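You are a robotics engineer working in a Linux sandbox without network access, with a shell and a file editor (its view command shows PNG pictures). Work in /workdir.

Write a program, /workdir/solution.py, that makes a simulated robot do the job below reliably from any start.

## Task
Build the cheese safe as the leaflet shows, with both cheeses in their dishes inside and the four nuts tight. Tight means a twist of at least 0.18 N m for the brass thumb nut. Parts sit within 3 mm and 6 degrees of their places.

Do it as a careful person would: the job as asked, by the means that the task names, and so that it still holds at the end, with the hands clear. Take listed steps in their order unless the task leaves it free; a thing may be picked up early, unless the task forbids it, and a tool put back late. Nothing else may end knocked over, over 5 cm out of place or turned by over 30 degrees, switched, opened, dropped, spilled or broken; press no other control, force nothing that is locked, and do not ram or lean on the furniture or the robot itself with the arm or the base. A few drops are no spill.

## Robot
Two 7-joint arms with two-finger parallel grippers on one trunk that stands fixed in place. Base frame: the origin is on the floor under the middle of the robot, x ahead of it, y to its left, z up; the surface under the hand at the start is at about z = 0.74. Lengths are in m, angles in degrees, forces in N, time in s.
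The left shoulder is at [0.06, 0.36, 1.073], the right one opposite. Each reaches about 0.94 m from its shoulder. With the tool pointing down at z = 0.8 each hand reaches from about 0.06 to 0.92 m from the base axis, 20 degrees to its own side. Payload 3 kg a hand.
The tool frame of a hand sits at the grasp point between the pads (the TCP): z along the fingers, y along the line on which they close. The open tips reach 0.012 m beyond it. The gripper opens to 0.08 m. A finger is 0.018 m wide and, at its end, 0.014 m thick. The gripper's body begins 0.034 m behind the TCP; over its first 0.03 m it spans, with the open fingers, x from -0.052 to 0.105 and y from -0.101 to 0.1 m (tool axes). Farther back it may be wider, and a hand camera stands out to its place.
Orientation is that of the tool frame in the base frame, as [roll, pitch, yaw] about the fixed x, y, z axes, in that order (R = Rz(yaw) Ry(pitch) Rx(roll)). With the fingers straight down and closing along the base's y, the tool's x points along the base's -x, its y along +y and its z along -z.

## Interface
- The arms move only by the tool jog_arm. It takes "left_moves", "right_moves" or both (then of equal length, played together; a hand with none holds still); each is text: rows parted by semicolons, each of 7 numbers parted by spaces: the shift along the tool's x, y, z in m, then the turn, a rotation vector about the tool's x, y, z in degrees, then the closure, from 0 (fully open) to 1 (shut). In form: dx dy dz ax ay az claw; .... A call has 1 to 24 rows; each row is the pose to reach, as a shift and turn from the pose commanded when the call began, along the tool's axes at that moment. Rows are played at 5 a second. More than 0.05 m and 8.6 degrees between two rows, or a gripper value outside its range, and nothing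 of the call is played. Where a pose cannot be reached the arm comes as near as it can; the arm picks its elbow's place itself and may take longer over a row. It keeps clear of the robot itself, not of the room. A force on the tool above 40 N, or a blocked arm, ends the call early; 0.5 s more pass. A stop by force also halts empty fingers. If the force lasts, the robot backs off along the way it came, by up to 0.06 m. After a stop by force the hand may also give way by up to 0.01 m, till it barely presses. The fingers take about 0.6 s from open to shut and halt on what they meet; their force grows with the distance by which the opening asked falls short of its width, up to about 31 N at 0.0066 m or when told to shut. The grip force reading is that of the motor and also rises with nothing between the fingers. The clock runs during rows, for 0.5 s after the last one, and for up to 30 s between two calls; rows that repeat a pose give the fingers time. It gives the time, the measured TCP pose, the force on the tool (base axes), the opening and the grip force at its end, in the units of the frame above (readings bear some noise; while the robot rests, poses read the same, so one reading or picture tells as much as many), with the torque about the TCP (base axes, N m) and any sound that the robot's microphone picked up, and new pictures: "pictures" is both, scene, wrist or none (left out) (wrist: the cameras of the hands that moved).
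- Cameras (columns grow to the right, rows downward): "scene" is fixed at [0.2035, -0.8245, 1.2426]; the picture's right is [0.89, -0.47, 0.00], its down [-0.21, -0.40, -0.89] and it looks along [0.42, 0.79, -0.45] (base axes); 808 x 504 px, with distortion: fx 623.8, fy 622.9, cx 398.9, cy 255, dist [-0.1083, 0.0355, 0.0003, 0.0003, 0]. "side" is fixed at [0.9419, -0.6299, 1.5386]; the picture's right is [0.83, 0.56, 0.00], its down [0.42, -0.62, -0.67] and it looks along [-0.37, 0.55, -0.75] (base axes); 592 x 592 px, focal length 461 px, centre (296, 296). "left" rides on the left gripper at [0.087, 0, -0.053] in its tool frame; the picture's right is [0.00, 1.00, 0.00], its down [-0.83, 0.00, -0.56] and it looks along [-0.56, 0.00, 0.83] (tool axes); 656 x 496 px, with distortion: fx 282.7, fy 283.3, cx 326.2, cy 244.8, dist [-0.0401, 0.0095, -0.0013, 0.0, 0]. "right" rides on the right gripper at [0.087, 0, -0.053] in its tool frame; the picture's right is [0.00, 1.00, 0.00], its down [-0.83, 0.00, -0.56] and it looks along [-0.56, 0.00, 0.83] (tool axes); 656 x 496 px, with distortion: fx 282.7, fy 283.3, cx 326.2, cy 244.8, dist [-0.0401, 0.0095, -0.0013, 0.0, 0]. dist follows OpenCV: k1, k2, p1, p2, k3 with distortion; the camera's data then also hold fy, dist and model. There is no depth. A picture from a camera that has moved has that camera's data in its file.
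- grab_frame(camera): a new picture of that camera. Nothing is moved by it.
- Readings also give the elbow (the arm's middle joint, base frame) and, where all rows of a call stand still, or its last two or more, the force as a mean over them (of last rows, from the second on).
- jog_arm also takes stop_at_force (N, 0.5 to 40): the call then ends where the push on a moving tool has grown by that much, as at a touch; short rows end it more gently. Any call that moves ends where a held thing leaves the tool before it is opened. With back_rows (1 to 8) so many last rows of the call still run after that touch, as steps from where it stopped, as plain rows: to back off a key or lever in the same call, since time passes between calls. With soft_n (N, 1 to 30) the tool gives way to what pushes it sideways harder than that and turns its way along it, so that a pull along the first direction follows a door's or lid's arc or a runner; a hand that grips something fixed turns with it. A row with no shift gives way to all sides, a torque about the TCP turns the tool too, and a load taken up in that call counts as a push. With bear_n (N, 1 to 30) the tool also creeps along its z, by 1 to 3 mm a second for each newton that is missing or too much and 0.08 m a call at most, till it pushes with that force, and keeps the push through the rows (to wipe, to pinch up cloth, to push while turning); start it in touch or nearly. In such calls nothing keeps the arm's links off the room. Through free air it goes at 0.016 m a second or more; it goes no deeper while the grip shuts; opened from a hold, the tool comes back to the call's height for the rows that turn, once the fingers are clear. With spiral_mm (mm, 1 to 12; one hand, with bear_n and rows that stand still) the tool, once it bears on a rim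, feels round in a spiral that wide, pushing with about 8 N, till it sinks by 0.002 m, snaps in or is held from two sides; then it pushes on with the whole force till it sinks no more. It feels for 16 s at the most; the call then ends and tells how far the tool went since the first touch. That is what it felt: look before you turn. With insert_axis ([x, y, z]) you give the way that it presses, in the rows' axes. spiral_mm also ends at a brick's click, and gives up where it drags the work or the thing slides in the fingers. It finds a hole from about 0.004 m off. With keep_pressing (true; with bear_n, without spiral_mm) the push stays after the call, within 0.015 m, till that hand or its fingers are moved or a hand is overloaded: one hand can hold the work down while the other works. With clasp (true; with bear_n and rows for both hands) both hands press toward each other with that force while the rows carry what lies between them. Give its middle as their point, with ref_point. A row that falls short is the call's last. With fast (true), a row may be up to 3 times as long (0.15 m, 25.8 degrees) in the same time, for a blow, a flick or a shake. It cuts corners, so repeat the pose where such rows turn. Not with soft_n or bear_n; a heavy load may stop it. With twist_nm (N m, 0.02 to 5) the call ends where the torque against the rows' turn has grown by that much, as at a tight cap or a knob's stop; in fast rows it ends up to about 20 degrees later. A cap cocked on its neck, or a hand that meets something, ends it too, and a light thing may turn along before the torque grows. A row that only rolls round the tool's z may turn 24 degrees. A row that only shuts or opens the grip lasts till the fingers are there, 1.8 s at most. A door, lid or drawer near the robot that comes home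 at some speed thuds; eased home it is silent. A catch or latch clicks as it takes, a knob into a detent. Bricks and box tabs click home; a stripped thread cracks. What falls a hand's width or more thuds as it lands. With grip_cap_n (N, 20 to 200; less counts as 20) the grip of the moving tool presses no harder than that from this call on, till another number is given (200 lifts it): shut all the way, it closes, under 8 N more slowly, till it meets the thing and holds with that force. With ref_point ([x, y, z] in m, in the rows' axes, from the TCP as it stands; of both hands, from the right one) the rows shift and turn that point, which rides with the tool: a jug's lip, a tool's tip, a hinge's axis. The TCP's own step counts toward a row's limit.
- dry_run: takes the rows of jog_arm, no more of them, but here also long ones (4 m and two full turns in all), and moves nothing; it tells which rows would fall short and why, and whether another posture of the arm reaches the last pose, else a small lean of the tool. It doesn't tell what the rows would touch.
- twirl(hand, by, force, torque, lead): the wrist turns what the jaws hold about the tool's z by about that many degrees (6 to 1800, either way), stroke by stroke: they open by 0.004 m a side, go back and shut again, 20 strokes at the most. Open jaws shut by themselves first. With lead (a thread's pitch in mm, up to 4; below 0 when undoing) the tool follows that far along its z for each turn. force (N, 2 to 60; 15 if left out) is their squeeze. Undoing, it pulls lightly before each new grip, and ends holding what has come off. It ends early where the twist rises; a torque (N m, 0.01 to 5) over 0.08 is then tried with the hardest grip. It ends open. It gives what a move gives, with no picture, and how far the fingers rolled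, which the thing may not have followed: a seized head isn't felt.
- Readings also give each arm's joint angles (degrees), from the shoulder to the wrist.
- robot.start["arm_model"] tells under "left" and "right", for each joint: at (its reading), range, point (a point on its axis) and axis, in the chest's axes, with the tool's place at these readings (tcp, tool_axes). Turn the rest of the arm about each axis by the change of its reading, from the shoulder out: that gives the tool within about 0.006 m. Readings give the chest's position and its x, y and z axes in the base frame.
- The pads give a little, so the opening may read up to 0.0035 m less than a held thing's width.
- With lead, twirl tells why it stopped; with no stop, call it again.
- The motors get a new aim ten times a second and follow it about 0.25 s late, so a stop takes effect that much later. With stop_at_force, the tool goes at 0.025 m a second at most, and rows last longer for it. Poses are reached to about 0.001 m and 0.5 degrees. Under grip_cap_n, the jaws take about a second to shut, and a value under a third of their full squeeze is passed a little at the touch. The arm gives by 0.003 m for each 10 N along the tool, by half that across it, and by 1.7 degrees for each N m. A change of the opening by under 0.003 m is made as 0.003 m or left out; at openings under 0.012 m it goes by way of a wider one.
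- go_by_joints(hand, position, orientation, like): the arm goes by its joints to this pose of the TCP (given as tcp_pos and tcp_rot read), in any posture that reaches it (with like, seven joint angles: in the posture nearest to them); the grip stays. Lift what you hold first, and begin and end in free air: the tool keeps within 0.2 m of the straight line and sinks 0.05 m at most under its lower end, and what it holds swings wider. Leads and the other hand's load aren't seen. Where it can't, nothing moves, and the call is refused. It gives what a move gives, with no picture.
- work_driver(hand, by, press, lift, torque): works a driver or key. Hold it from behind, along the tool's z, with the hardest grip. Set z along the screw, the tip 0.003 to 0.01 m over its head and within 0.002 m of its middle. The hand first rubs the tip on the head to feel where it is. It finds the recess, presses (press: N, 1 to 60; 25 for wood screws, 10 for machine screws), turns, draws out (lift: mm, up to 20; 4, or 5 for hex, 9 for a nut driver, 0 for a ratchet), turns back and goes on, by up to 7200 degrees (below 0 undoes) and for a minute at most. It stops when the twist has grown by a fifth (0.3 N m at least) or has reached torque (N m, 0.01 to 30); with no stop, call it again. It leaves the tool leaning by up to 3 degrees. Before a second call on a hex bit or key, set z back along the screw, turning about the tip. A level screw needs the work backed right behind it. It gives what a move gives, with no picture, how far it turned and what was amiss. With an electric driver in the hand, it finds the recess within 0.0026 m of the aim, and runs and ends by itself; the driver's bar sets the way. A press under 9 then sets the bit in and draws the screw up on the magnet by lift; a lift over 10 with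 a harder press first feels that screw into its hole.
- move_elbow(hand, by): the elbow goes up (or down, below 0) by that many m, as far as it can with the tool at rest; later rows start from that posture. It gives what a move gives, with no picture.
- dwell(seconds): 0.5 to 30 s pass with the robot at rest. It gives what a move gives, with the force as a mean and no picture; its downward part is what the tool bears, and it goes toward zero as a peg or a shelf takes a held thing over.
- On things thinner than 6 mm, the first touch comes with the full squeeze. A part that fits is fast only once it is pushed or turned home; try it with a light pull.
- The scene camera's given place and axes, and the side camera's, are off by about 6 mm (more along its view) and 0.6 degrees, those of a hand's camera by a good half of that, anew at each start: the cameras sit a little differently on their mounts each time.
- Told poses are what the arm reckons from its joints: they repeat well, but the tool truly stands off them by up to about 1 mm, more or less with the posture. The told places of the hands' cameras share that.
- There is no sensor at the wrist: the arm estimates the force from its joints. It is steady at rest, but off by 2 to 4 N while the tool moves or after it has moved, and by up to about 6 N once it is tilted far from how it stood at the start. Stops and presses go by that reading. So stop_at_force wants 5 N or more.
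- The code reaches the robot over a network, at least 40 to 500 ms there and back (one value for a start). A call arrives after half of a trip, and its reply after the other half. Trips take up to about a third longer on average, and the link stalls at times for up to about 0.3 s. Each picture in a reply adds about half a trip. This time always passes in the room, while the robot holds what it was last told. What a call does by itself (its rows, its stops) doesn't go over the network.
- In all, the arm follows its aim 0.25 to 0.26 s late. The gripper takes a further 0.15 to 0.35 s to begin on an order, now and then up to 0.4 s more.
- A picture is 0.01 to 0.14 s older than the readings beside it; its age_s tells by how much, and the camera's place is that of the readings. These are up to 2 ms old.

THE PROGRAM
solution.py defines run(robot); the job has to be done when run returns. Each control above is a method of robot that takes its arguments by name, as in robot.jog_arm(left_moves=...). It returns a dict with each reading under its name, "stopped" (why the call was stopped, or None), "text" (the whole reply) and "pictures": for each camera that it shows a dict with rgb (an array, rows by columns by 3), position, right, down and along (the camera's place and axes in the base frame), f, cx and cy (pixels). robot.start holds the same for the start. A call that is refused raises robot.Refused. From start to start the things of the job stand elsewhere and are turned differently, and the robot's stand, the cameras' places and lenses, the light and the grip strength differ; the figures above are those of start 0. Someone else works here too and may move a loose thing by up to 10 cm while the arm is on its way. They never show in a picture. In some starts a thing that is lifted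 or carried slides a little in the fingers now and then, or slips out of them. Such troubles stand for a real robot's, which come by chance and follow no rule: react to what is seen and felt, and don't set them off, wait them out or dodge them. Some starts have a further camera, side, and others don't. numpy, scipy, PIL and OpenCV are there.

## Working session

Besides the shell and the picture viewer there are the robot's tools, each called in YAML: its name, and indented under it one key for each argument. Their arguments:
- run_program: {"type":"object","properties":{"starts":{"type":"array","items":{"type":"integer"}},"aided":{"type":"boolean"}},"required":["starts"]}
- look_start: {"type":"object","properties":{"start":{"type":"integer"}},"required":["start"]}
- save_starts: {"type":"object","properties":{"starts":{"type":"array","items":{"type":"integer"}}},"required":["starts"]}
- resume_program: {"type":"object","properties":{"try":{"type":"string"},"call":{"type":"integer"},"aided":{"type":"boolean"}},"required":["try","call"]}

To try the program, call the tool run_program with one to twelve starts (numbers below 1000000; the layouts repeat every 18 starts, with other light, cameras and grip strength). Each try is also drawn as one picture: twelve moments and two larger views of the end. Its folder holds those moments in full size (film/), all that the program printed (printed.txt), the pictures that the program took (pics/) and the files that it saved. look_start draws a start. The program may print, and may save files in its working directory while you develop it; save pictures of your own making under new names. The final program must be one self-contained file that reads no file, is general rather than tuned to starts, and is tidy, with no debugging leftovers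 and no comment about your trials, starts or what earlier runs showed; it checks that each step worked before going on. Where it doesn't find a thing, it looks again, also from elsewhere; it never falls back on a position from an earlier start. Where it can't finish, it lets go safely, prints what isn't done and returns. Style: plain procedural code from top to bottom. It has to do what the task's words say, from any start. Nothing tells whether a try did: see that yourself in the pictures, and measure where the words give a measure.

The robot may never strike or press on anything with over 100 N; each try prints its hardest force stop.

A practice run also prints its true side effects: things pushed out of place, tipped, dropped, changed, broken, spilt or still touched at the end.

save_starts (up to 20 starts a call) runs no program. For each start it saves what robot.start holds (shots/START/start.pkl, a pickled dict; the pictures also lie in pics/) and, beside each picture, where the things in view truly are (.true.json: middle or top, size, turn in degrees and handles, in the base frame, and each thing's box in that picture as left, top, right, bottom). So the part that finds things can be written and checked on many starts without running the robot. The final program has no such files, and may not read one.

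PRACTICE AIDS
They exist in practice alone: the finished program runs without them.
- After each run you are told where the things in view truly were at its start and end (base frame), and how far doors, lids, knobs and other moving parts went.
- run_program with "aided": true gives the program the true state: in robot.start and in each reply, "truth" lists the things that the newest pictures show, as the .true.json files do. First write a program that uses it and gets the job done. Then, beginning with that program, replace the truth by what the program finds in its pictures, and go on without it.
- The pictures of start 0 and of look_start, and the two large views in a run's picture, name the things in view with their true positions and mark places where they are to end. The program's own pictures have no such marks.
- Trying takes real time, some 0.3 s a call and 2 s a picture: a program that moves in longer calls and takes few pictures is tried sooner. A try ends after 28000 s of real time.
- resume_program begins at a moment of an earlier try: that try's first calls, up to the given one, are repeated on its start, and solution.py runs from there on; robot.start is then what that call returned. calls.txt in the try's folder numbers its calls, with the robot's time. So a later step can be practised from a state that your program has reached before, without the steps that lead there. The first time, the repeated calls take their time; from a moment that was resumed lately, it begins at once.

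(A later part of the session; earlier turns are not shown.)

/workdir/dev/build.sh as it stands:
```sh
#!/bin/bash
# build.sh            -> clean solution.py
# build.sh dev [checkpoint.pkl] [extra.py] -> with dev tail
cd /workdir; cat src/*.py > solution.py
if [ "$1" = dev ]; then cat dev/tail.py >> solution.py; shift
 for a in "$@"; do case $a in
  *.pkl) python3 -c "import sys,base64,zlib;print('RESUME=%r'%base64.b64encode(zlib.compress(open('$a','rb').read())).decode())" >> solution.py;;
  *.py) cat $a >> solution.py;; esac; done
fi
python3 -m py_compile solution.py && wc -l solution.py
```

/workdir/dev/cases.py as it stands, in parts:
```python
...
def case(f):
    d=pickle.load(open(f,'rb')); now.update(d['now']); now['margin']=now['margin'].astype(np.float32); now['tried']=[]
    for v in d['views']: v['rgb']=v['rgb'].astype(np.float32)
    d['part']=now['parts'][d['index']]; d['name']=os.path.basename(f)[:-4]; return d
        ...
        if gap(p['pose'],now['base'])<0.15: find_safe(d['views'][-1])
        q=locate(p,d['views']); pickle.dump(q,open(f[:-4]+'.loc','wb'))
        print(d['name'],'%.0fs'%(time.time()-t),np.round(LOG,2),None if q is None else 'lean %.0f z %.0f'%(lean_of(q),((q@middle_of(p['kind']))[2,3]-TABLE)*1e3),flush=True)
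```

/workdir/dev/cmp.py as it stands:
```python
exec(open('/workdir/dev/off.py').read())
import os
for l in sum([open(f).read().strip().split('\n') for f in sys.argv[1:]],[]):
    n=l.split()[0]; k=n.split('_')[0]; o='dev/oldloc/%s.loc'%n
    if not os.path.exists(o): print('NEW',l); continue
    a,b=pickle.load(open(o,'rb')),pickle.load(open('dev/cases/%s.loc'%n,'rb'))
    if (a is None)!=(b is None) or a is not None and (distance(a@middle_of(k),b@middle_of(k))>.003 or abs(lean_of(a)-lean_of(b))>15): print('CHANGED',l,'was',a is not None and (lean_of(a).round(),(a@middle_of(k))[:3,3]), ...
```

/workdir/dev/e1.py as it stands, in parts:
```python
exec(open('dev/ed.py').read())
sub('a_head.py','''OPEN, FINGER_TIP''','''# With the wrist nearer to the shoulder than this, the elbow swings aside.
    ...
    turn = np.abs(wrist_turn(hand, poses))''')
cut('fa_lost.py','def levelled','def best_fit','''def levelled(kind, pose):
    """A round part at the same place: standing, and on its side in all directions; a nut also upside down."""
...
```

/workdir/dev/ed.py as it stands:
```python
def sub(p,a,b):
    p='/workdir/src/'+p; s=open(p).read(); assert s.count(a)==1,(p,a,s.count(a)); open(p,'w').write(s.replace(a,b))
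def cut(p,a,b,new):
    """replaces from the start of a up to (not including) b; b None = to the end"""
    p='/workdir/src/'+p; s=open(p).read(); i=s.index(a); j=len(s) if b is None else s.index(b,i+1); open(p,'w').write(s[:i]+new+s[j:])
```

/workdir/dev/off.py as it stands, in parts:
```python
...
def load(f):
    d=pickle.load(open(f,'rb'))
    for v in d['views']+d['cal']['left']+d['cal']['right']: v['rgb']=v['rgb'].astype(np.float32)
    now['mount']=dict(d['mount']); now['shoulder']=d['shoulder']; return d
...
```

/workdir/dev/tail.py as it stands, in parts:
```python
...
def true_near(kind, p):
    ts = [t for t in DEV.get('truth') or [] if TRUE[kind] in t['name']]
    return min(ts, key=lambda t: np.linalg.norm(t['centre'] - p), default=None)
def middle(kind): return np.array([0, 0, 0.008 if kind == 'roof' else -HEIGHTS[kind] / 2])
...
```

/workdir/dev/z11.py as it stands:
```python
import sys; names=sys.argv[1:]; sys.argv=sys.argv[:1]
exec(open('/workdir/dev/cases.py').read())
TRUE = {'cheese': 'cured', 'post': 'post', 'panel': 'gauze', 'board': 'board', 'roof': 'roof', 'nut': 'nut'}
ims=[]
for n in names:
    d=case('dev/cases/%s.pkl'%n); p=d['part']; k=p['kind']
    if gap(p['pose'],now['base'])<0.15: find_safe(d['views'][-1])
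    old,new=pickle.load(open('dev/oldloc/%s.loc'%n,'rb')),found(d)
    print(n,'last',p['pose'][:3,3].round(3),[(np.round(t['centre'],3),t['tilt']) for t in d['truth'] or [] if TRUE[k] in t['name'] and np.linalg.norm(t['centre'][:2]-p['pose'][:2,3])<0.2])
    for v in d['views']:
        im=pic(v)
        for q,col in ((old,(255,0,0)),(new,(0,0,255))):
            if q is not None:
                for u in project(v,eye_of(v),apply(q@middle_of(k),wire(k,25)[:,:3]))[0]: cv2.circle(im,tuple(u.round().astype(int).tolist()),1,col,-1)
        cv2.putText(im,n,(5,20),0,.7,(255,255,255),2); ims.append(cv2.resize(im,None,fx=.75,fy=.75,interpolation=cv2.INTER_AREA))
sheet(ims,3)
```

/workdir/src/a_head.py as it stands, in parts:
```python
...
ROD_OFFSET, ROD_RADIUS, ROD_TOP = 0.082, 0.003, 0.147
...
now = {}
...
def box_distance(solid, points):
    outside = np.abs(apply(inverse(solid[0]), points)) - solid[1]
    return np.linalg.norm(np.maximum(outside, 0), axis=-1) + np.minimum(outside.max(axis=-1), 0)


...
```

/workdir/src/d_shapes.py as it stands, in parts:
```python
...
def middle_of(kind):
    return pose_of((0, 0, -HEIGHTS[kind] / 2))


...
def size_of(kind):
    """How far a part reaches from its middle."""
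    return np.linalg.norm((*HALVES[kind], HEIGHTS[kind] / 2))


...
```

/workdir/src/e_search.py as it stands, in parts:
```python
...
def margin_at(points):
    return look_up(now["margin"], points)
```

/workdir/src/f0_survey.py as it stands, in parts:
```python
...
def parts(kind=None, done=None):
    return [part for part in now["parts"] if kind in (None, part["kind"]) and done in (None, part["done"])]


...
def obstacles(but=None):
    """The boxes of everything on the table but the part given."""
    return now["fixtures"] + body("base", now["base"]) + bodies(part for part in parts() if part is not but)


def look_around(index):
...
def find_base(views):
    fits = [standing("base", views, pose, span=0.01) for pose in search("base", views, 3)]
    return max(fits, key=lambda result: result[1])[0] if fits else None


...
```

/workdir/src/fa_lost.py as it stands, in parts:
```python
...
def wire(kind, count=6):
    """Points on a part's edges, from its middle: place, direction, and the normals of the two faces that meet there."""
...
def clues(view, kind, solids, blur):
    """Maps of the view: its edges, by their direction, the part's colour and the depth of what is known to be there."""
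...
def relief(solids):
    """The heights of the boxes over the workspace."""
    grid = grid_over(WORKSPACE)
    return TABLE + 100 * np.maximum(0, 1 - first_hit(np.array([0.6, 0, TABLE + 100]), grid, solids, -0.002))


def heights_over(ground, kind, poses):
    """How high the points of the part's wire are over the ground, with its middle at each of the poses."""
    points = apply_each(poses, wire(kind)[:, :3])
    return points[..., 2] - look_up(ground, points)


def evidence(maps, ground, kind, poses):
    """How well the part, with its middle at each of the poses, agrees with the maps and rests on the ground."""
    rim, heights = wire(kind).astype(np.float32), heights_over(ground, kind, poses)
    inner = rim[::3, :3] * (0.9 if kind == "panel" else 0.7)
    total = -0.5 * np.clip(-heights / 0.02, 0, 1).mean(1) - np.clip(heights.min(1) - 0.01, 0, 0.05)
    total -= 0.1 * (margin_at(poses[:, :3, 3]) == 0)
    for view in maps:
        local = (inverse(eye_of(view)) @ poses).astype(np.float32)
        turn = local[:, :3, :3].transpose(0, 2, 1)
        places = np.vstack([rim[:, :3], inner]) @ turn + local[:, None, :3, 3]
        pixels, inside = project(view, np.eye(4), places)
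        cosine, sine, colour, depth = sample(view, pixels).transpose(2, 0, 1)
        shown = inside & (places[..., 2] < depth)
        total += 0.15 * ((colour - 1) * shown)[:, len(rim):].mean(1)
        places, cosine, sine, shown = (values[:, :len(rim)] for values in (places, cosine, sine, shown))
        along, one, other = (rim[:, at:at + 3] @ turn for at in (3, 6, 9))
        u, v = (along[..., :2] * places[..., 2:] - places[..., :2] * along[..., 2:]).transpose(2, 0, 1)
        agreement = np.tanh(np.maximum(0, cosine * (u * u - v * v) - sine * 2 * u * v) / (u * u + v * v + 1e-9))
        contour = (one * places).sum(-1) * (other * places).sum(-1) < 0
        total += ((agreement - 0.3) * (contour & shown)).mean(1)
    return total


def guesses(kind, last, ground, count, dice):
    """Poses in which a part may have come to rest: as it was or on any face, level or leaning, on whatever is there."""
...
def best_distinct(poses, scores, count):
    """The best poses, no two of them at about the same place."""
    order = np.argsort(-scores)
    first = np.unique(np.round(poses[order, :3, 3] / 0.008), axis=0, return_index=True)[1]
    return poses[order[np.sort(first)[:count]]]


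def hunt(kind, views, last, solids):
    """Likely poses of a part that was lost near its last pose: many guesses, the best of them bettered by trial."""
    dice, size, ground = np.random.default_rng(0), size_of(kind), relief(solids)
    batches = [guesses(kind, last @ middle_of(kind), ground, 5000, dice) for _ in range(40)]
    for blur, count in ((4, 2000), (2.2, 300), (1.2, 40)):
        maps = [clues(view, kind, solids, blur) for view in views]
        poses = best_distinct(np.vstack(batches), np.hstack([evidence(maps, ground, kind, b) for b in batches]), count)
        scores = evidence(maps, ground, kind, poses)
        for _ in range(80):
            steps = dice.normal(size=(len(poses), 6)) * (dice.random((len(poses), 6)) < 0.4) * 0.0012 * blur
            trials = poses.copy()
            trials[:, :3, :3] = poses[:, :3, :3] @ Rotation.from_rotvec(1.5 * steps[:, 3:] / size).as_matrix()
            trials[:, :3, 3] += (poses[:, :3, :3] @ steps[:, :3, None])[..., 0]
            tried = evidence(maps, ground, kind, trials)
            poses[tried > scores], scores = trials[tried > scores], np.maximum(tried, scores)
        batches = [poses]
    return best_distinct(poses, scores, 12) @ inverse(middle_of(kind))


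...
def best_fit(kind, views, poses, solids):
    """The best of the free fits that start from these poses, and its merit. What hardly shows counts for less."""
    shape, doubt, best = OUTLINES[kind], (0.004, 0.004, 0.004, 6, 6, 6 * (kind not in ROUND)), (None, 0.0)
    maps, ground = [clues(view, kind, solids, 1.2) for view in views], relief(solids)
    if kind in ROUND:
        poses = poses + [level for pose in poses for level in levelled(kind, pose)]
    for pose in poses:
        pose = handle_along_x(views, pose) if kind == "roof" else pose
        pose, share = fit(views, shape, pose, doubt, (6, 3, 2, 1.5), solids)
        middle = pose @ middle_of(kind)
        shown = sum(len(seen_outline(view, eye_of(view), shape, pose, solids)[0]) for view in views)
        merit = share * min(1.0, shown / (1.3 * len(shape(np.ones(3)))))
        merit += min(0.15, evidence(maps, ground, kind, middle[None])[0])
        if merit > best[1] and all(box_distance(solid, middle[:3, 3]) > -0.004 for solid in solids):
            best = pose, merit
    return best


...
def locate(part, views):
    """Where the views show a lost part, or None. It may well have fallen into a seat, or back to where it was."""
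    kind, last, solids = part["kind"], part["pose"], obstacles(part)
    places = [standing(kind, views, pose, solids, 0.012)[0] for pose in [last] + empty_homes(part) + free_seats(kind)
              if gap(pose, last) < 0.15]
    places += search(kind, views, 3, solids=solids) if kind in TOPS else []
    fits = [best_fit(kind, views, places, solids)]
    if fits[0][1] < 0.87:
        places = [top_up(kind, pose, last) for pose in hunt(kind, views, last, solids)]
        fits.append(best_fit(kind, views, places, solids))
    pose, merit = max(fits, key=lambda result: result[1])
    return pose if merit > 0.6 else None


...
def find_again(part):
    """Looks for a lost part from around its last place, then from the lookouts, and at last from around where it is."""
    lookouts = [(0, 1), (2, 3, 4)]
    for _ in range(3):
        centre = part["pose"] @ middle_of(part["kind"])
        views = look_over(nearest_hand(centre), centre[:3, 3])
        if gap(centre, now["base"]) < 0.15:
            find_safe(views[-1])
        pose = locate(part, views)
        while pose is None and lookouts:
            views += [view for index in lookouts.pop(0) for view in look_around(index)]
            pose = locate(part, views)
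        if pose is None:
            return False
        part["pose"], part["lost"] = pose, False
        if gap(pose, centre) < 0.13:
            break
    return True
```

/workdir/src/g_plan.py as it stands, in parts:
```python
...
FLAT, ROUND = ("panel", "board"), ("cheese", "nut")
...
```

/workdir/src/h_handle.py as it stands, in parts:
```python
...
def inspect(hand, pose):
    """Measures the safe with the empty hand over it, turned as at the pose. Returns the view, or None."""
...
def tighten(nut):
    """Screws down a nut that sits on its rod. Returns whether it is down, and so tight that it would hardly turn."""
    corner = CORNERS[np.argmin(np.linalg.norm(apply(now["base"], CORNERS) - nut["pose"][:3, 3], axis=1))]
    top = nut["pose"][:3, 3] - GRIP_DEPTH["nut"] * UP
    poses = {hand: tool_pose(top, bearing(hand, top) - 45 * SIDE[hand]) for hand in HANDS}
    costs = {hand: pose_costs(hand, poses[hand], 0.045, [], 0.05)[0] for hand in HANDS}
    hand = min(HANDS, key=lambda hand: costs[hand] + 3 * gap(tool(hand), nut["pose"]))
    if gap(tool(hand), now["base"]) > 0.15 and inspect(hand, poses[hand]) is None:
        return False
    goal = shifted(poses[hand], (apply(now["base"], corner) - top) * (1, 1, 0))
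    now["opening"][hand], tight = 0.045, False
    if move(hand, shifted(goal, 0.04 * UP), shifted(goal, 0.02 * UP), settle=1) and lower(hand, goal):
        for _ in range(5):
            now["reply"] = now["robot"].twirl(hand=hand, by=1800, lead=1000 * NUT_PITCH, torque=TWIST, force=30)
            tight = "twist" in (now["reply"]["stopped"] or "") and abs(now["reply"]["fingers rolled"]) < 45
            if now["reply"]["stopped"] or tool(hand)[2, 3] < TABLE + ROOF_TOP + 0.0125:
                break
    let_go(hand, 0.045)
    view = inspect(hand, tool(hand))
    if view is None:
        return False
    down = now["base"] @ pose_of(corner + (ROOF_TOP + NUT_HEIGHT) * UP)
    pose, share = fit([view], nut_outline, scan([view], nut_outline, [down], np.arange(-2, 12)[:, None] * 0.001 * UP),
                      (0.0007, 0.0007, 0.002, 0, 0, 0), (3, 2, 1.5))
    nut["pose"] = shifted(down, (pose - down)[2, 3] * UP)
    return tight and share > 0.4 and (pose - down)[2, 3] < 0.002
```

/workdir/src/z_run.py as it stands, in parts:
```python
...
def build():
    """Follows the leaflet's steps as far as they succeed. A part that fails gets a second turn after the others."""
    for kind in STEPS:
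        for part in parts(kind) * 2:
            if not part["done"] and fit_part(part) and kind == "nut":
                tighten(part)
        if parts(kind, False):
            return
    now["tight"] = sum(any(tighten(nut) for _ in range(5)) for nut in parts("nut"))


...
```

View /workdir/dev/v.png

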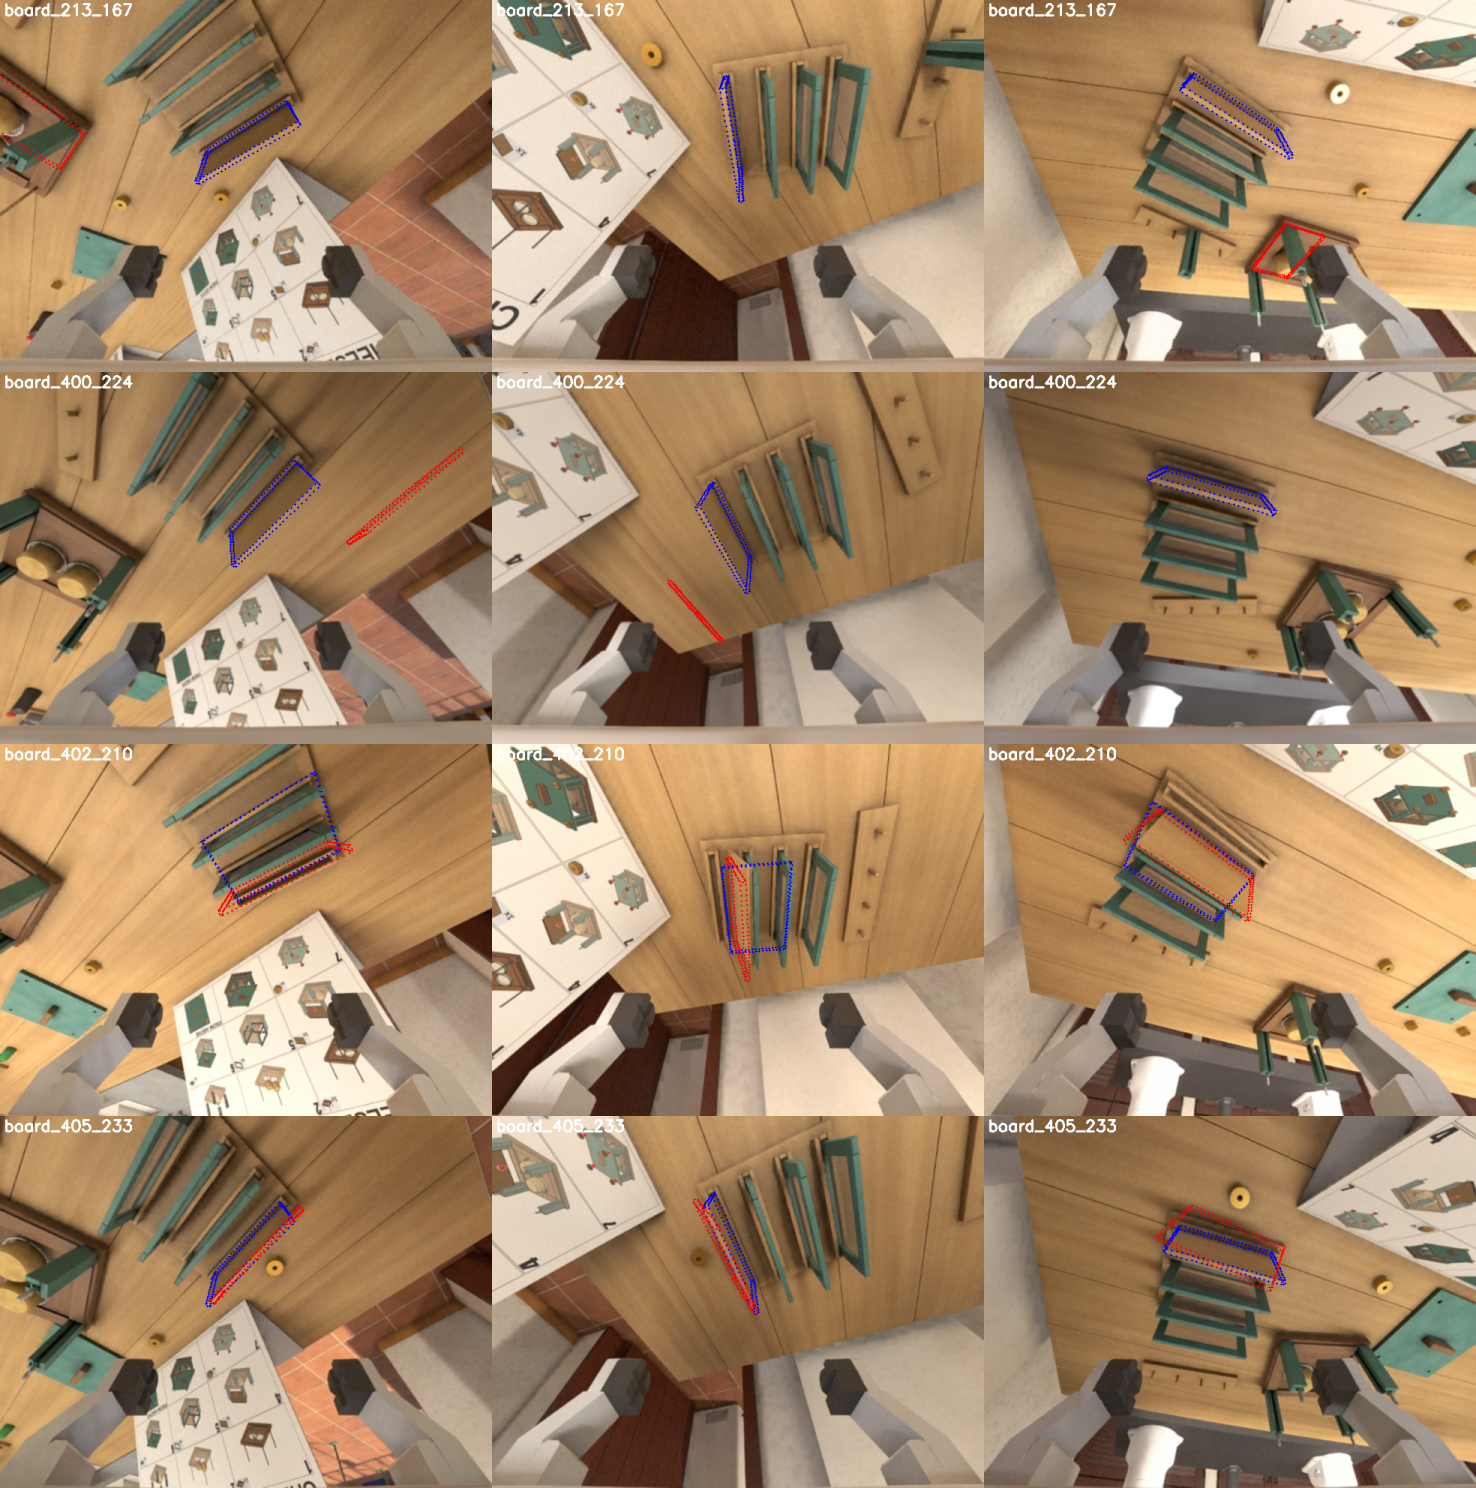

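```bash
cd /workdir && python3 - <<'E'
exec(open('dev/ed.py').read())
cut('fa_lost.py','def evidence(','    for view in maps:','''def footing(ground, kind, poses):
    """How well the part, with its middle at each of the poses, rests on the ground."""
    heights = heights_over(ground, kind, poses)
    return -(0.5 * np.clip(-heights / 0.02, 0, 1).mean(1) + np.clip(heights.min(1) - 0.01, 0, 0.05)
             + 0.1 * (margin_at(poses[:, :3, 3]) == 0))


def evidence(maps, kind, poses):
    """How well the part, with its middle at each of the poses, agrees with the maps."""
    rim, total = wire(kind).astype(np.float32), np.zeros(len(poses))
    inner = rim[::3, :3] * (0.9 if kind == "panel" else 0.7)
''')
cut('fa_lost.py','    dice, size, ground = np.random','        for _ in range(80):','''    dice, size, ground = np.random.default_rng(0), size_of(kind), relief(solids)
    batches = [guesses(kind, last @ middle_of(kind), ground, 5000, dice) for _ in range(40)]

    def rate(batch):
        return evidence(maps, kind, batch) + footing(ground, kind, batch)

    for blur, count in ((4, 2000), (2.2, 300), (1.2, 40)):
        maps = [clues(view, kind, solids, blur) for view in views]
        poses = best_distinct(np.vstack(batches), np.hstack([rate(batch) for batch in batches]), count)
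        scores = rate(poses)
''')
sub('fa_lost.py','tried = evidence(maps, ground, kind, trials)','tried = rate(trials)')
sub('fa_lost.py','''    maps, ground = [clues(view, kind, solids, 1.2) for view in views], relief(solids)
    if kind in ROUND''','''    maps = [clues(view, kind, solids, 1.2) for view in views]
    if kind in ROUND''')
sub('fa_lost.py','evidence(maps, ground, kind, middle[None])','evidence(maps, kind, middle[None])')
E
export OMP_NUM_THREADS=1; (timeout 570 python3 dev/cases.py loc board > dev/loc_a.txt 2>&1 &) ; timeout 570 python3 dev/cases.py loc panel_209 post_199 post_404_172 nut_504_313 cheese_502 cheese_512 nut_511_453 nut_199 nut_210 panel_405 > dev/loc_b.txt 2>&1; sleep 100; cat dev/loc_a.txt dev/loc_b.txt;  python3 dev/cmp.py dev/loc_a.txt dev/loc_b.txt | grep CHANGED | cut -c1-170
```

```text
board_115_167 21s [0.25 1.02] lean 89 z 1
board_199_164 21s [0.2  0.99] lean 91 z 31
board_200_267 1s [0.87] lean 0 z 59
board_203_218 2s [1.02] lean 0 z 75
board_206_170 21s [0.27 1.  ] lean 0 z 46
board_209_202 2s [0.88] lean 0 z 74
board_210_169 22s [0.24 0.99] lean 69 z 21
board_213_167 22s [0.82 0.73] lean 0 z 57
board_214_224 22s [0.37 0.83] lean 90 z 74
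board_215_278 22s [0.8  0.63] lean 6 z 57
board_400_224 22s [0.78 0.67] lean 6 z 58
board_402_210 22s [0.33 0.66] lean 12 z 79
board_404_338 22s [0.01 0.89] lean 19 z 54
board_405_233 22s [0.83 0.68] lean 0 z 57
board_510_203 2s [0.94] lean 6 z 58
board_512_383 22s [0.15 0.8 ] lean 66 z 21
board_512_396 2s [0.98] lean 67 z 21
board_515_277 22s [0.12 0.69] lean 51 z 40
cheese_502_054 28s [0.83 0.84] lean 1 z 19
cheese_502_073 28s [0.75 0.74] lean 0 z 18
cheese_512_059 29s [0.69 0.69] lean 1 z 19
cheese_512_086 29s [0.71 0.73] lean 1 z 20
nut_199_043 33s [0.46 0.67] lean 3 z 18
nut_199_199 30s [0.83 0.47] lean 2 z 7
nut_210_049 32s [0.85 0.6 ] lean 1 z 7
nut_210_204 6s [1.02] lean 1 z 7
nut_504_313 31s [0.82 0.86] lean 4 z 12
nut_511_453 30s [0.68 0.57] lean 92 z 13
panel_209_219 22s [0.43 0.59] None
panel_405_268 22s [0.   0.87] lean 90 z 33
panel_405_287 22s [0.01 1.  ] lean 84 z 36
panel_405_305 2s [0.87] lean 0 z 58
post_199_087 19s [0.   0.66] lean 87 z 58
post_404_172 20s [0.   0.87] lean 90 z 11
CHANGED board_402_210 22s [0.33 0.66] lean 12 z 79 was (np.float64(93.0), array([0.7911, 0.4849, 0.7911])) [0.818  0.4726 0.8191]
CHANGED cheese_502_054 28s [0.83 0.84] lean 1 z 19 was (np.float64(40.0), array([ 0.7614, -0.1197,  0.7722])) [ 0.4416 -0.3076  0.7587]
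CHANGED cheese_512_059 29s [0.69 0.69] lean 1 z 19 was False [ 0.4553 -0.2642  0.7587]
CHANGED nut_504_313 31s [0.82 0.86] lean 4 z 12 was (np.float64(90.0), array([ 0.54  , -0.2362,  0.7531])) [ 0.7363 -0.4254  0.7521]
CHANGED panel_209_219 22s [0.43 0.59] None was (np.float64(0.0), array([0.4204, 0.0266, 0.8138])) False
CHANGED post_199_087 19s [0.   0.66] lean 87 z 58 was (np.float64(0.0), array([ 0.7752, -0.2784,  0.8018])) [ 0.5624 -0.2131  0.798 ]
CHANGED post_404_172 20s [0.   0.87] lean 90 z 11 was (np.float64(0.0), array([ 0.3633, -0.0675,  0.8122])) [0.6163 0.1617 0.7506]
```

```bash
cd /workdir && export OMP_NUM_THREADS=1 && python3 dev/z11.py post_199_087 panel_209_219 nut_504_313
```

```text
post_199_087 last [ 0.758 -0.238  1.026] []
panel_209_219 last [0.408 0.042 1.015] []
nut_504_313 last [ 0.534 -0.225  0.752] []
```

View /workdir/dev/v.png

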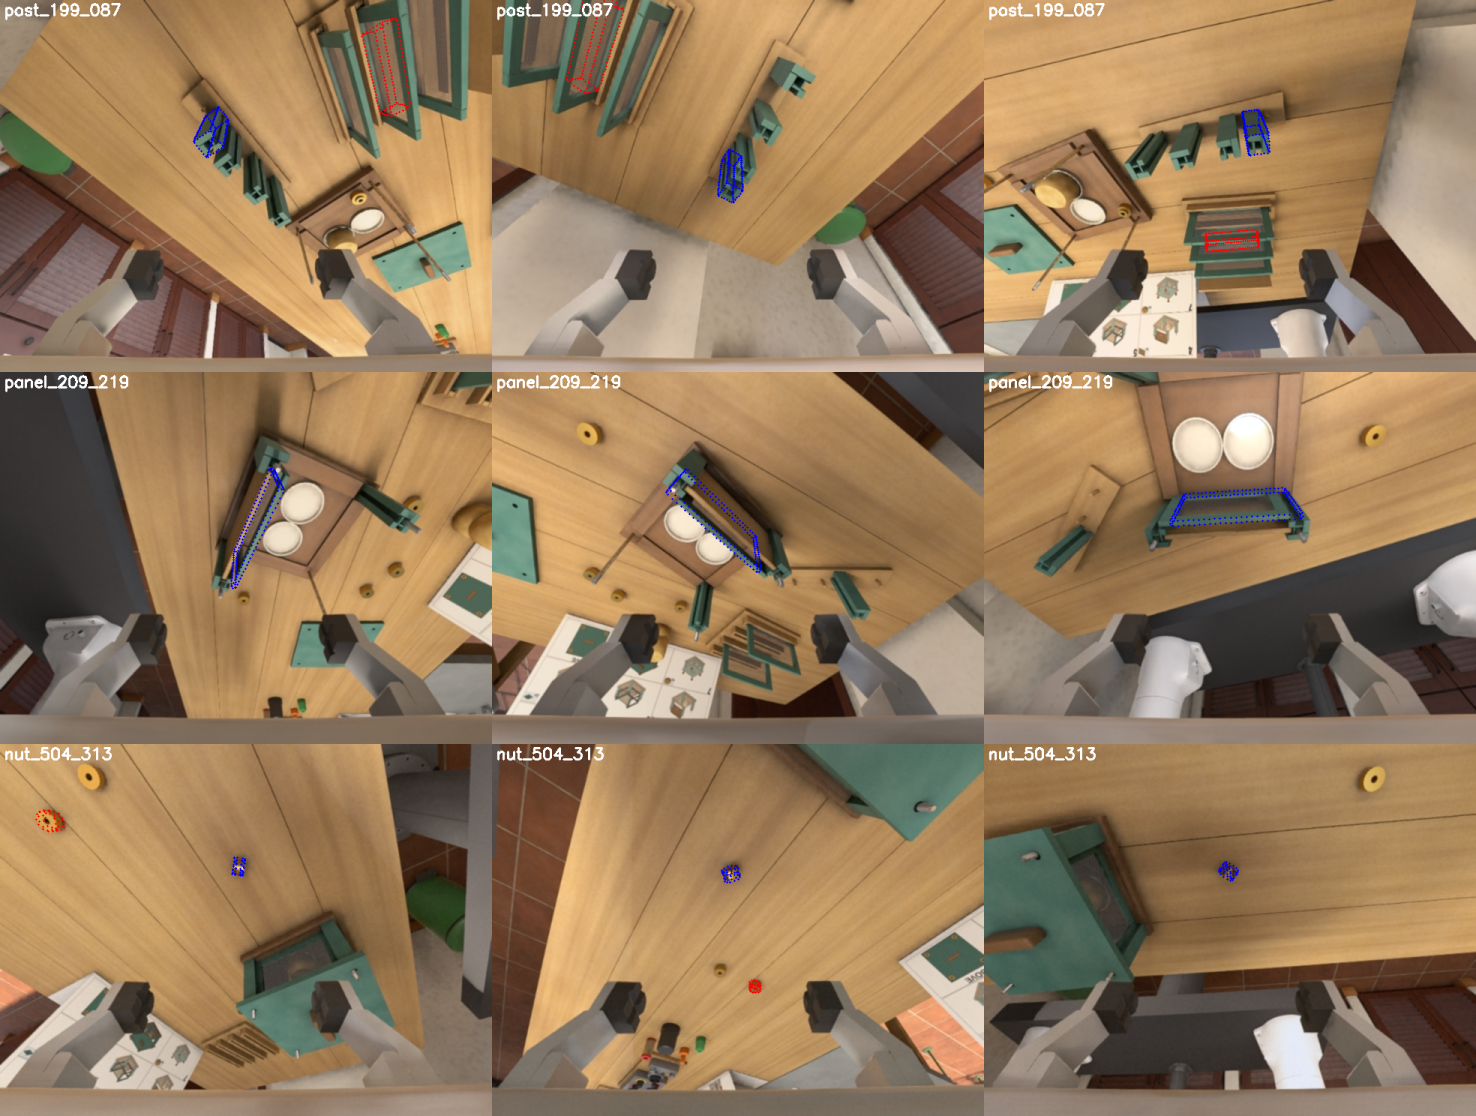

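```bash
cd /workdir && export OMP_NUM_THREADS=1 && cat > dev/z12.py <<'E'
import sys; sys.argv=sys.argv[:1]
exec(open('/workdir/dev/cases.py').read())
for n in ['post_199_087','post_404_172','nut_504_313']:
    d=case('dev/cases/%s.pkl'%n); p=d['part']; k=p['kind']
    old=pickle.load(open('dev/oldloc/%s.loc'%n,'rb')); m=(old@middle_of(k))[:3,3]
    print(n,m,[(s[0][:3,3].round(3),s[1].round(3),round(float(box_distance(s,m)),3)) for s in obstacles(p) if box_distance(s,m)<0.01])
    print([(q['pose'][:3,3].round(3),q['done']) for q in parts(k)])
    print([(np.round(t['centre'],3),t['tilt']) for t in d['truth'] or [] if k in t['name']])
E
python3 dev/z12.py; sed -n 1,400p runs/035_start600/events.txt | cut -c1-150
```

```text
post_199_087 [ 0.7752 -0.2784  0.8018] []
[(array([ 0.774, -0.244,  0.852]), False), (array([ 0.771, -0.186,  0.852]), False), (array([ 0.768, -0.128,  0.852]), False), (array([ 0.758, -0.238,  1.026]), False)]
[]
post_404_172 [ 0.3633 -0.0675  0.8122] [(array([ 0.363, -0.068,  0.812]), array([0.003, 0.003, 0.074]), -0.002), (array([ 0.363, -0.068,  0.811]), array([0.012, 0.012, 0.05 ]), -0.011)]
[(array([ 0.517, -0.011,  0.861]), True), (array([ 0.363, -0.068,  0.861]), True), (array([0.432, 0.044, 1.009]), False), (array([0.441, 0.408, 0.852]), False)]
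[(array([0.442, 0.409, 0.802]), 0), (array([0.616, 0.161, 0.752]), 90), (array([ 0.363, -0.068,  0.812]), 0), (array([ 0.516, -0.011,  0.812]), 0)]
nut_504_313 [ 0.54   -0.2362  0.7531] []
[(array([ 0.534, -0.225,  0.752]), False), (array([ 0.645, -0.431,  0.756]), False), (array([ 0.74 , -0.43 ,  0.756]), False), (array([0.72 , 0.09 , 0.756]), False)]
[]
[27] ease cheese lean 0 -> 0 cost 1.3
[42] ease nut lean 0 -> 0 cost 5.5
[150] SLIP post 4.8s [array([ 554. ,  302.7, 1019.6])]
[153] find_again post [ 554.2  303.2 1024.5]
[167]   -> True [556.2 428.5 753.2] lean 90 []
[167] ease post lean 90 None
[167] drag post ('left', 'tilt 0', array([-76.2,  41.5]))
[174] find_again post [488.5 518.7 753. ]
[181]   -> True [481.8 468.9 752.8] lean 90 []
[181] ease post lean 90 -> 0 cost 9.4
[207] SLIP post 1.4s [array([478.2, 450.7, 864.5])]
[210] grasp failed post
[210] find_again post [478.9 450.6 840. ]
[217]   -> True [478.  451.4 790.1] lean 0 []
[241] SLIP post 1.6s [array([617.9, 593.6, 877.3])]
[244] grasp failed post
[244] find_again post [617.5 593.1 852. ]
[251]   -> True [617.8 592.6 801.8] lean 0 []
[279]   insert board False [ 1.   2.8 91.5] [-0.1  0.7  1. ]
[332] SLIP panel 1.9s [array([708.5, 494. , 871. ])]
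[335] grasp failed panel
[335] find_again panel [708.3 493.5 845. ]
[344]   -> True [708.3 492.2 798.5] lean 0 []
[390]   insert nut False [ 0.5  0.8 10.2] [ 1.8 -1.7  1. ]
[397] jog_arm STOPPED stopped in row 2 (right hand): it sank and bears again, or is held from two sides; the commanded pose is now the measured one
[448]   insert nut False [0.6 0.5 7.9] [0.  0.  0.6]
```

```bash
cd /workdir && python3 - <<'E'
exec(open('dev/ed.py').read())
sub('fa_lost.py','> -0.004 for solid in solids','> -ROD_RADIUS for solid in solids')
sub('fa_lost.py','np.random.default_rng(0)','np.random.default_rng(len(views))')
sub('fa_lost.py','''    """Where the views show a lost part, or None. It may well have fallen into a seat, or back to where it was."""''',
'''    """The best fit of a lost part, and its merit. It may well have fallen into a seat, or back to where it was."""''')
sub('fa_lost.py','''    pose, merit = max(fits, key=lambda result: result[1])
    return pose if merit > 0.6 else None
''','''    return max(fits, key=lambda result: result[1])
''')
sub('fa_lost.py','''        pose = locate(part, views)
        while pose is None and lookouts:
            views += [view for index in lookouts.pop(0) for view in look_around(index)]
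            pose = locate(part, views)
        if pose is None:
            return False
''','''        pose, merit = locate(part, views)
        while merit < 0.68 and lookouts:
            views += [view for index in lookouts.pop(0) for view in look_around(index)]
            pose, merit = locate(part, views)
        if merit < 0.58:
            return False
''')
s=open('dev/cases.py').read().replace("q=locate(p,d['views']);","q,m=locate(p,d['views']); q=q if m>0.58 else None;"); open('dev/cases.py','w').write(s)
E
cat > dev/t_tight.py <<'E'
def resumed(robot):
    nut = min(parts('nut'), key=lambda n: np.linalg.norm(n['pose'][:2, 3] - (0.46, -0.139)))
    for i in range(5):
        r = tighten(nut)
        t = true_near('nut', nut['pose'][:3, 3]); b = true_near('roof', now['base'][:3, 3])
        print(r, t['centre'], t['yaw'], b and b['yaw'])
E
dev/build.sh dev runs/035_start607/cp363.pkl dev/t_tight.py; sed -n 360,370p runs/035_start607/calls.txt | cut -c1-150; grep -n "twirl" runs/035_start607/track.txt | head -3; sed -n '/^36[4-9] /p;/^37[2-4] /p' runs/035_start607/track.txt | cut -c1-140; grep -h "twirl \[" runs/035_start60*/log.txt | sed 's/.*rolled: //; s/.0., .strokes: /,/; s/..$//' | tr '\n' ' '
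```

```text
2179 solution.py
360 1309.7 s jog_arm
361 1311.0 s jog_arm
362 1312.9 s jog_arm
363 1313.0 s grab_frame
364 1315.3 s jog_arm
365 1316.7 s jog_arm
366 1350.6 s twirl
367 1352.1 s jog_arm
368 1353.2 s jog_arm
369 1354.8 s jog_arm
370 1355.0 s grab_frame
364 move r t=1315.3 p [ 463.6 -138.8  906. ] rot [-179.8    0.2 -106.4] w 44.6 F [0.5 1.4 2.5] elbow [ 141 -320 1387] q [  6   2  23 145  -1
365 lower r t=1316.7 p [ 464.2 -139.7  886.8] rot [ 179.8   -0.3 -106.4] w 44.6 F [-1.   0.8  1.2] elbow [ 158 -318 1382] q [  6   5  22 145
366 g r t=1350.6 p [ 462.6 -140.5  886.2] rot [179.9  -0.4 -97.6] w 40.3 F [-1.6 -0.7  0.9] elbow [ 157 -318 1382] q [  7   4  21 145  -4  3
367 set_fingers r t=1352.1 p [ 462.6 -140.5  886.2] rot [179.9  -0.4 -97.6] w 44.6 F [-1.6 -0.6  0.8] elbow [ 157 -318 1382] q [  7   4  21 
368 move r t=1353.2 p [ 462.4 -140.7  915.8] rot [179.9  -0.3 -97.7] w 44.6 F [-0.3 -0.8 -0.4] elbow [ 132 -321 1389] q [  7   0  22 145   0
369 move r t=1354.8 p [ 533.3  -68.6 1009.5] rot [179.9  -0.1 -97.7] w 79.9 F [-0.6 -0.5  0.5] elbow [ 161 -311 1380] q [  9   6  23 121  -3
372 lower r t=1358.5 p [ 462.9 -138.6  887.7] rot [ 180.     0.1 -106.3] w 45.0 F [-0.3 -1.2  1.6] elbow [ 156 -318 1382] q [  7   4  21 145
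373 g r t=1393.3 p [ 460.2 -138.8  886.7] rot [-180.     0.1 -122. ] w 40.3 F [-1.3 -0.1  0.8] elbow [ 154 -317 1383] q [ 10   4  19 146  -2
374 set_fingers r t=1394.8 p [ 460.2 -138.8  886.7] rot [-180.     0.1 -122. ] w 45.4 F [-1.3 -0.1  0.6] elbow [ 154 -317 1383] q [ 10   4  
1040,7 900,6 281,4 401,8 880,6 900,6 21,2 1040,7 900,6 274,4 1080,7 900,6 184,4 1,2 183,4 181,4 1,2 1,2 359,8 21,2 1070,7 900,6 224,4 1040,7 900,6 249,4 1050,7 930,6 223,4 1040,7 900,6 274,4 21,2 1,2 135,4 39,2 2,2 1040,7 900,6 249,4 1040,7 900,6 249,4 1040,7 910,6 239,4 1050,7 900,6 215,4 22,2 2,2 49,2 39,2 181,4 1,2 1050,7 900,6 231,4 1080,7 900,6 183,4 1080,7 900,6 183,4 1070,7 900,6 184,4 1,2 9,2 1,2 21,2 1050,7 890,6 249,4 1070,7 900,6 223,4 1050,7 900,6 249,4 1040,7 910,6 274,4 40,2 12,2 11,2 2,2 1040,7 900,6 224,4 1080,7 900,6 185,4 1040,7 900,6 249,4 1050,7 900,6 256,4 12,2 2,2 38,2 222,7 459,5 1,2 1080,7 900,6 184,4 1080,7 900,6 223,4 1070,7 900,6 223,4 1040,7 900,6 256,4 17,2 2,2 2,2 39,2 30,2 1040,7 900,6 281,4 1080,7 900,6 213,4 1080,7 890,6 223,4 1050,7 890,6 249,4 145,5 180,5 186,5 411,10 54,2 11,2 352,10 11,2 39,2 1070,7 900,6 208,4 1040,7 910,6 274,4 1070,7 900,6 223,4 1080,7 900,6 223,4 237,4 1,2 21,2 11,2 2,2 
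```

resume_program:
  try: "035_start607"
  call: 363
  aided: true

```text
start 607: the program ran to its end; ended at 1469 s after 35 calls; force stops 0; side effects: none; picture: runs/036_start607/film.png
truly, at the start (base frame, m): cheese safe base middle [0.614, -0.045, 0.813], turned -82.0 degrees; corner post middle [0.466, 0.309, 0.802], turned -67.0 degrees; corner post middle [0.489, 0.256, 0.802], turned -67.0 degrees; corner post middle [0.512, 0.203, 0.802], turned 23.0 degrees; corner post middle [0.534, 0.149, 0.802], turned 113.0 degrees; gauze panel middle [0.657, 0.273, 0.798], turned -93.0 degrees; gauze panel middle [0.705, 0.271, 0.798], turned -93.0 degrees; gauze panel middle [0.753, 0.268, 0.798], turned -93.0 degrees; back board middle [0.801, 0.266, 0.798], turned -93.0 degrees; small cured cheese middle [0.425, -0.067, 0.759], turned 44.0 degrees; small cured cheese middle [0.436, -0.255, 0.759], turned -109.0 degrees; cheese safe roof middle [0.621, -0.283, 0.758], turned -87.0 degrees; brass thumb nut middle [0.46, -0.425, 0.748], turned 92.0 degrees; brass thumb nut middle [0.387, -0.35, 0.748], turned -33.0 degrees; brass thumb nut middle [0.799, -0.158, 0.748], turned 16.0 degrees; brass thumb nut middle [0.783, 0.015, 0.748], turned -98.0 degrees
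truly, at the end (base frame, m): cheese safe base middle [0.532, -0.05, 0.813], turned -84.0 degrees; corner post middle [0.623, -0.124, 0.812], turned 96.0 degrees; corner post middle [0.459, -0.141, 0.812], turned 6.0 degrees; corner post middle [0.443, 0.023, 0.812], turned -82.0 degrees; corner post middle [0.606, 0.039, 0.812], turned -174.0 degrees; gauze panel middle [0.542, -0.132, 0.814], turned -174.0 degrees; gauze panel middle [0.524, 0.031, 0.814], turned 5.0 degrees; gauze panel middle [0.451, -0.058, 0.814], turned -85.0 degrees; back board middle [0.614, -0.043, 0.814], turned -84.0 degrees; small cured cheese middle [0.537, -0.08, 0.783], turned 50.0 degrees; small cured cheese middle [0.529, -0.017, 0.783], turned -147.0 degrees; cheese safe roof middle [0.532, -0.051, 0.88], turned -84.0 degrees; brass thumb nut middle [0.459, -0.14, 0.88], turned 128.0 degrees; brass thumb nut middle [0.622, -0.123, 0.88], turned -9.0 degrees; brass thumb nut middle [0.443, 0.023, 0.88], turned 41.0 degrees; brass thumb nut middle [0.606, 0.04, 0.88], turned -170.0 degrees
True [0.463, -0.139, 0.88] 133.0 -83.0
True [0.463, -0.139, 0.88] 132.0 -83.0
True [0.463, -0.139, 0.88] 132.0 -83.0
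True [0.463, -0.139, 0.88] 132.0 -83.0
False [0.459, -0.14, 0.88] 128.0 -84.0

END t=1469 calls 398 views 5 cpu 1
```

```bash
cd /workdir && python3 - <<'E'
exec(open('dev/ed.py').read())
sub('h_handle.py','''    """Screws down a nut that sits on its rod. Returns whether it is down, and so tight that it would hardly turn."""''',
'''    """Screws down a nut on its rod. Returns how far the fingers rolled till the full twist, or None if it isn't down."""''')
sub('h_handle.py','''inspect(hand, poses[hand]) is None:
        return False
''','''inspect(hand, poses[hand]) is None:
        return None
''')
sub('h_handle.py','now["opening"][hand], tight = 0.045, False','now["opening"][hand], rolled = 0.045, None')
sub('h_handle.py','''            tight = "twist" in (now["reply"]["stopped"] or "") and abs(now["reply"]["fingers rolled"]) < 45
''','''            if "twist" in (now["reply"]["stopped"] or ""):
                rolled = abs(now["reply"]["fingers rolled"])
''')
sub('h_handle.py','''    if view is None:
        return False
    down =''','''    if view is None:
        return None
    down =''')
sub('h_handle.py','''    return tight and share > 0.4 and (pose - down)[2, 3] < 0.002
''','''    return rolled if share > 0.4 and (pose - down)[2, 3] < 0.002 else None


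def make_sure(nut):
    """Returns whether the nut is tight: it hardly turns any more, or bears the full twist three times running."""
    stalls = 0
    for _ in range(6):
        rolled = tighten(nut)
        stalls = 0 if rolled is None else stalls + 1
        if stalls == 3 or stalls and rolled < 45:
            return True
    return False
''')
sub('z_run.py','sum(any(tighten(nut) for _ in range(5)) for nut in parts("nut"))','sum(make_sure(nut) for nut in parts("nut"))')
E
cat dev/notwirl.py; sed -n '/^\[21[0-9]\]/,/^\[26[0-9]\]/p' runs/035_start604/log.txt | cut -c1-170 | head -40;  sed -n '/^21[7-9] /p;/^22[0-9] /p' runs/035_start604/track.txt | cut -c1-110; sed -n '/^\[11[5-9]\]/,/^\[13[0-9]\]/p' runs/035_start602/log.txt | cut -c1-170 | head -30
```

```text
def tighten(nut): return True
[216]    fit <genexpr>/<lambda> share 0.86 d [ 0.3 -0.2 -2.1] rot [-0.2 -0.3 -0.3] at [560.4  22.1 997.9]
[216]    fit <genexpr>/<lambda> share 0.86 d [ 0.3 -0.2 -2.6] rot [-0.2 -0.3 -0.2] at [560.4  22.  997.4]
[216]    fit find_safe/safe_outline share 0.74 d [-0.5 -0.  -0.8] rot [ 0.   0.  -0.1] at [565.8  38.5 739.2]
[220] jog_arm stop: stopped in row 19 (left hand): the force on the tool changed by as muc {}
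[220] EVENT   insert panel False [ 0.2 -0.4  3. ] [0.6 1.7 1.7]
[224]    fit <genexpr>/<lambda> share 0.84 d [ 0.1 -0.1 -0.8] rot [ 0.  -0.1 -0. ] at [561.8  18.8 994.7]
[224]    fit <genexpr>/<lambda> share 0.84 d [ 0.1 -0.1 -0.8] rot [ 0.  -0.1 -0. ] at [561.8  18.8 994.7]
[224]    fit find_safe/safe_outline share 0.73 d [-0.9 -0.3 -1. ] rot [0. 0. 0.] at [566.   37.5 739. ]
[228] jog_arm stop: stopped in row 19 (left hand): the force on the tool changed by as muc {}
[228] EVENT   insert panel False [ 0.6 -0.   4.1] [0.5 1.2 2.1]
[232]    fit <genexpr>/<lambda> share 0.89 d [ 0.1 -0.1 -0.4] rot [-0.1 -0.1  0.1] at [562.4  16.8 993.7]
[232]    fit <genexpr>/<lambda> share 0.84 d [ 0. -0. -1.] rot [-0.1 -0.1  0. ] at [562.5  16.7 993.3]
[232]    fit find_safe/safe_outline share 0.76 d [-0.  -0.3 -1. ] rot [ 0.   0.  -0.3] at [565.4  37.5 739. ]
[236] jog_arm stop: stopped in row 19 (left hand): the force on the tool changed by as muc {}
[236] EVENT   insert panel False [ 0.5 -0.1  4.4] [2.9 1.2 1. ]
[238] set_down panel
[240]    fit <genexpr>/<lambda> share 0.82 d [ 0.1 -0.  -0.3] rot [ 0.1 -0.1 -0. ] at [842.4 251.6 944.9]
[240]    fit <genexpr>/<lambda> share 0.80 d [ 0.1 -0.1  0.6] rot [ 0.1 -0.1 -0. ] at [842.4 251.6 945. ]
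[245] jog_arm ['the left tool went since the first touch: [-0.0003, 0.0003, -0.0012]']
[249]   set_down True [-0.8 -0.3 23.6]
[249]   plan panel left 180 0 (0, 0) 1.1 tool tilt 0 -> 0 target [647.2  32.4 860. ] lean 0
[251]    fit standing/<lambda> share 0.73 d [ 0.2 -0.2  0. ] rot [0.  0.  0.7] at [841.7 252.2 845. ]
[258]    fit <genexpr>/<lambda> share 0.87 d [ 0.  -0.1 -2. ] rot [-0.3 -0.  -0.3] at [560.9  18.1 997.9]
[258]    fit <genexpr>/<lambda> share 0.81 d [ 0.7 -0.  -3.2] rot [-0.1  0.1 -0.2] at [561.   17.8 996.1]
[258]    fit find_safe/safe_outline share 0.76 d [-0.3  0.6 -1.1] rot [0.  0.  0.2] at [565.7  38.2 738.9]
[262]   insert panel True [ 0.5 -0.   2.4] [0.8 0.5 7. ]
217 move l t=463.7 p [648.8  36.3 962.2] rot [-179.9    3.5   86.5] w 5.4 F [ 1.7  0.4 -0.5] elbow [ 257  269 
218 move l t=468.4 p [647.   34.4 933.1] rot [-179.9   -0.2   86.2] w 5.4 F [1.6 0.1 1.2] elbow [ 265  259 130
219 move l t=470.2 p [647.5  33.1 924.2] rot [-179.8   -0.2   86.2] w 5.4 F [ 0.4 -0.2  0.2] elbow [ 268  257 
220 lower l t=475.1 p [648.   33.  853.1] rot [-179.8   -0.2   86.7] w 5.4 F [0.6 1.7 1.7] elbow [ 289  243 12
221 still_holding l t=476.4 p [647.4  33.4 853.1] rot [-179.8   -0.2   86.7] w 5.4 F [1.6 1.1 0.6] elbow [ 288
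222 move l t=480.2 p [648.   33.  993.9] rot [-179.5   -0.5   86.7] w 5.4 F [ 1.  -0.4  0.7] elbow [ 250  264 
223 move l t=481.5 p [561.9  18.7 993.9] rot [-180.    -0.4   86.3] w 5.4 F [0.6 0.1 0.1] elbow [ 197  277 135
225 move l t=483.7 p [648.8  35.3 960.4] rot [-179.7    3.9   86.6] w 5.4 F [ 2.4  0.4 -0.1] elbow [ 257  269 
226 move l t=488.5 p [648.   33.5 931.5] rot [-179.8   -0.5   86.6] w 5.4 F [0.6 0.1 0.8] elbow [ 266  257 130
227 move l t=490.0 p [647.8  32.4 924.2] rot [-179.9   -0.5   86.6] w 5.4 F [2.4 0.3 0.3] elbow [ 268  256 130
228 lower l t=494.7 p [648.7  32.4 853.2] rot [-179.8   -0.4   86.1] w 5.4 F [0.5 1.2 2.1] elbow [ 289  242 12
229 still_holding l t=496.1 p [647.9  33.2 853.4] rot [-179.8   -0.4   86.1] w 5.4 F [ 0.7 -0.5  1.7] elbow [ 
[116]    fit <genexpr>/<lambda> share 0.88 d [-0.4 -0.   2.1] rot [ 0.1 -0.3 -0. ] at [ 429.9   46.  1003.1]
[116]    fit <genexpr>/<lambda> share 0.88 d [-0.5 -0.   0.1] rot [ 0.1 -0.3 -0. ] at [ 429.9   45.9 1003.1]
[116]    fit find_safe/safe_outline share 0.78 d [-0.4 -0.7 -0.8] rot [0. 0. 0.] at [411.1  38.1 739.2]
[119] jog_arm stop: stopped in row 15 (left hand): the force on the tool changed by as muc {}
[119]   insert post True [-0.1 -0.8  0.3] [-1.3 -0.7  0.7]
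[123]    fit find_safe/safe_outline share 0.76 d [ 0.  -0.4 -1.1] rot [ 0.  0. -0.] at [411.5  38.2 738.9]
[123]    fit sits/post_outline share 0.87 d [0.2 0.5 0.1] rot [0.  0.  0.2] at [459.7 143.1 861. ]
[123] EVENT not sits post
[123]   plan post left 90 0 (90, 0) 4.8 tool tilt 0 -> 0 target [459.6 143.7 860.9] lean 0
[125]    fit standing/<lambda> share 0.81 d [0.1 0.3 0. ] rot [0.  0.  0.2] at [458.8 142.4 861. ]
[127]    fit find_safe/safe_outline share 0.73 d [-0.4 -0.5 -1. ] rot [0.  0.  0.2] at [411.  38. 739.]
[127]    fit sits/post_outline share 0.92 d [0.  0.9 0.2] rot [0.  0.  0.2] at [459.2 142.7 861.2]
[127] EVENT not sits post
[127]   plan post left 90 0 (90, 0) 5.8 tool tilt 0 -> 0 target [458.9 143.6 861. ] lean 0
[129]    fit standing/<lambda> share 0.79 d [-0.  0.  0.] rot [0. 0. 0.] at [459.2 142.7 861.2]
[131]    fit find_safe/safe_outline share 0.72 d [ 0.  -0.1 -0.7] rot [ 0.   0.  -0.1] at [411.1  38.  739.3]
```

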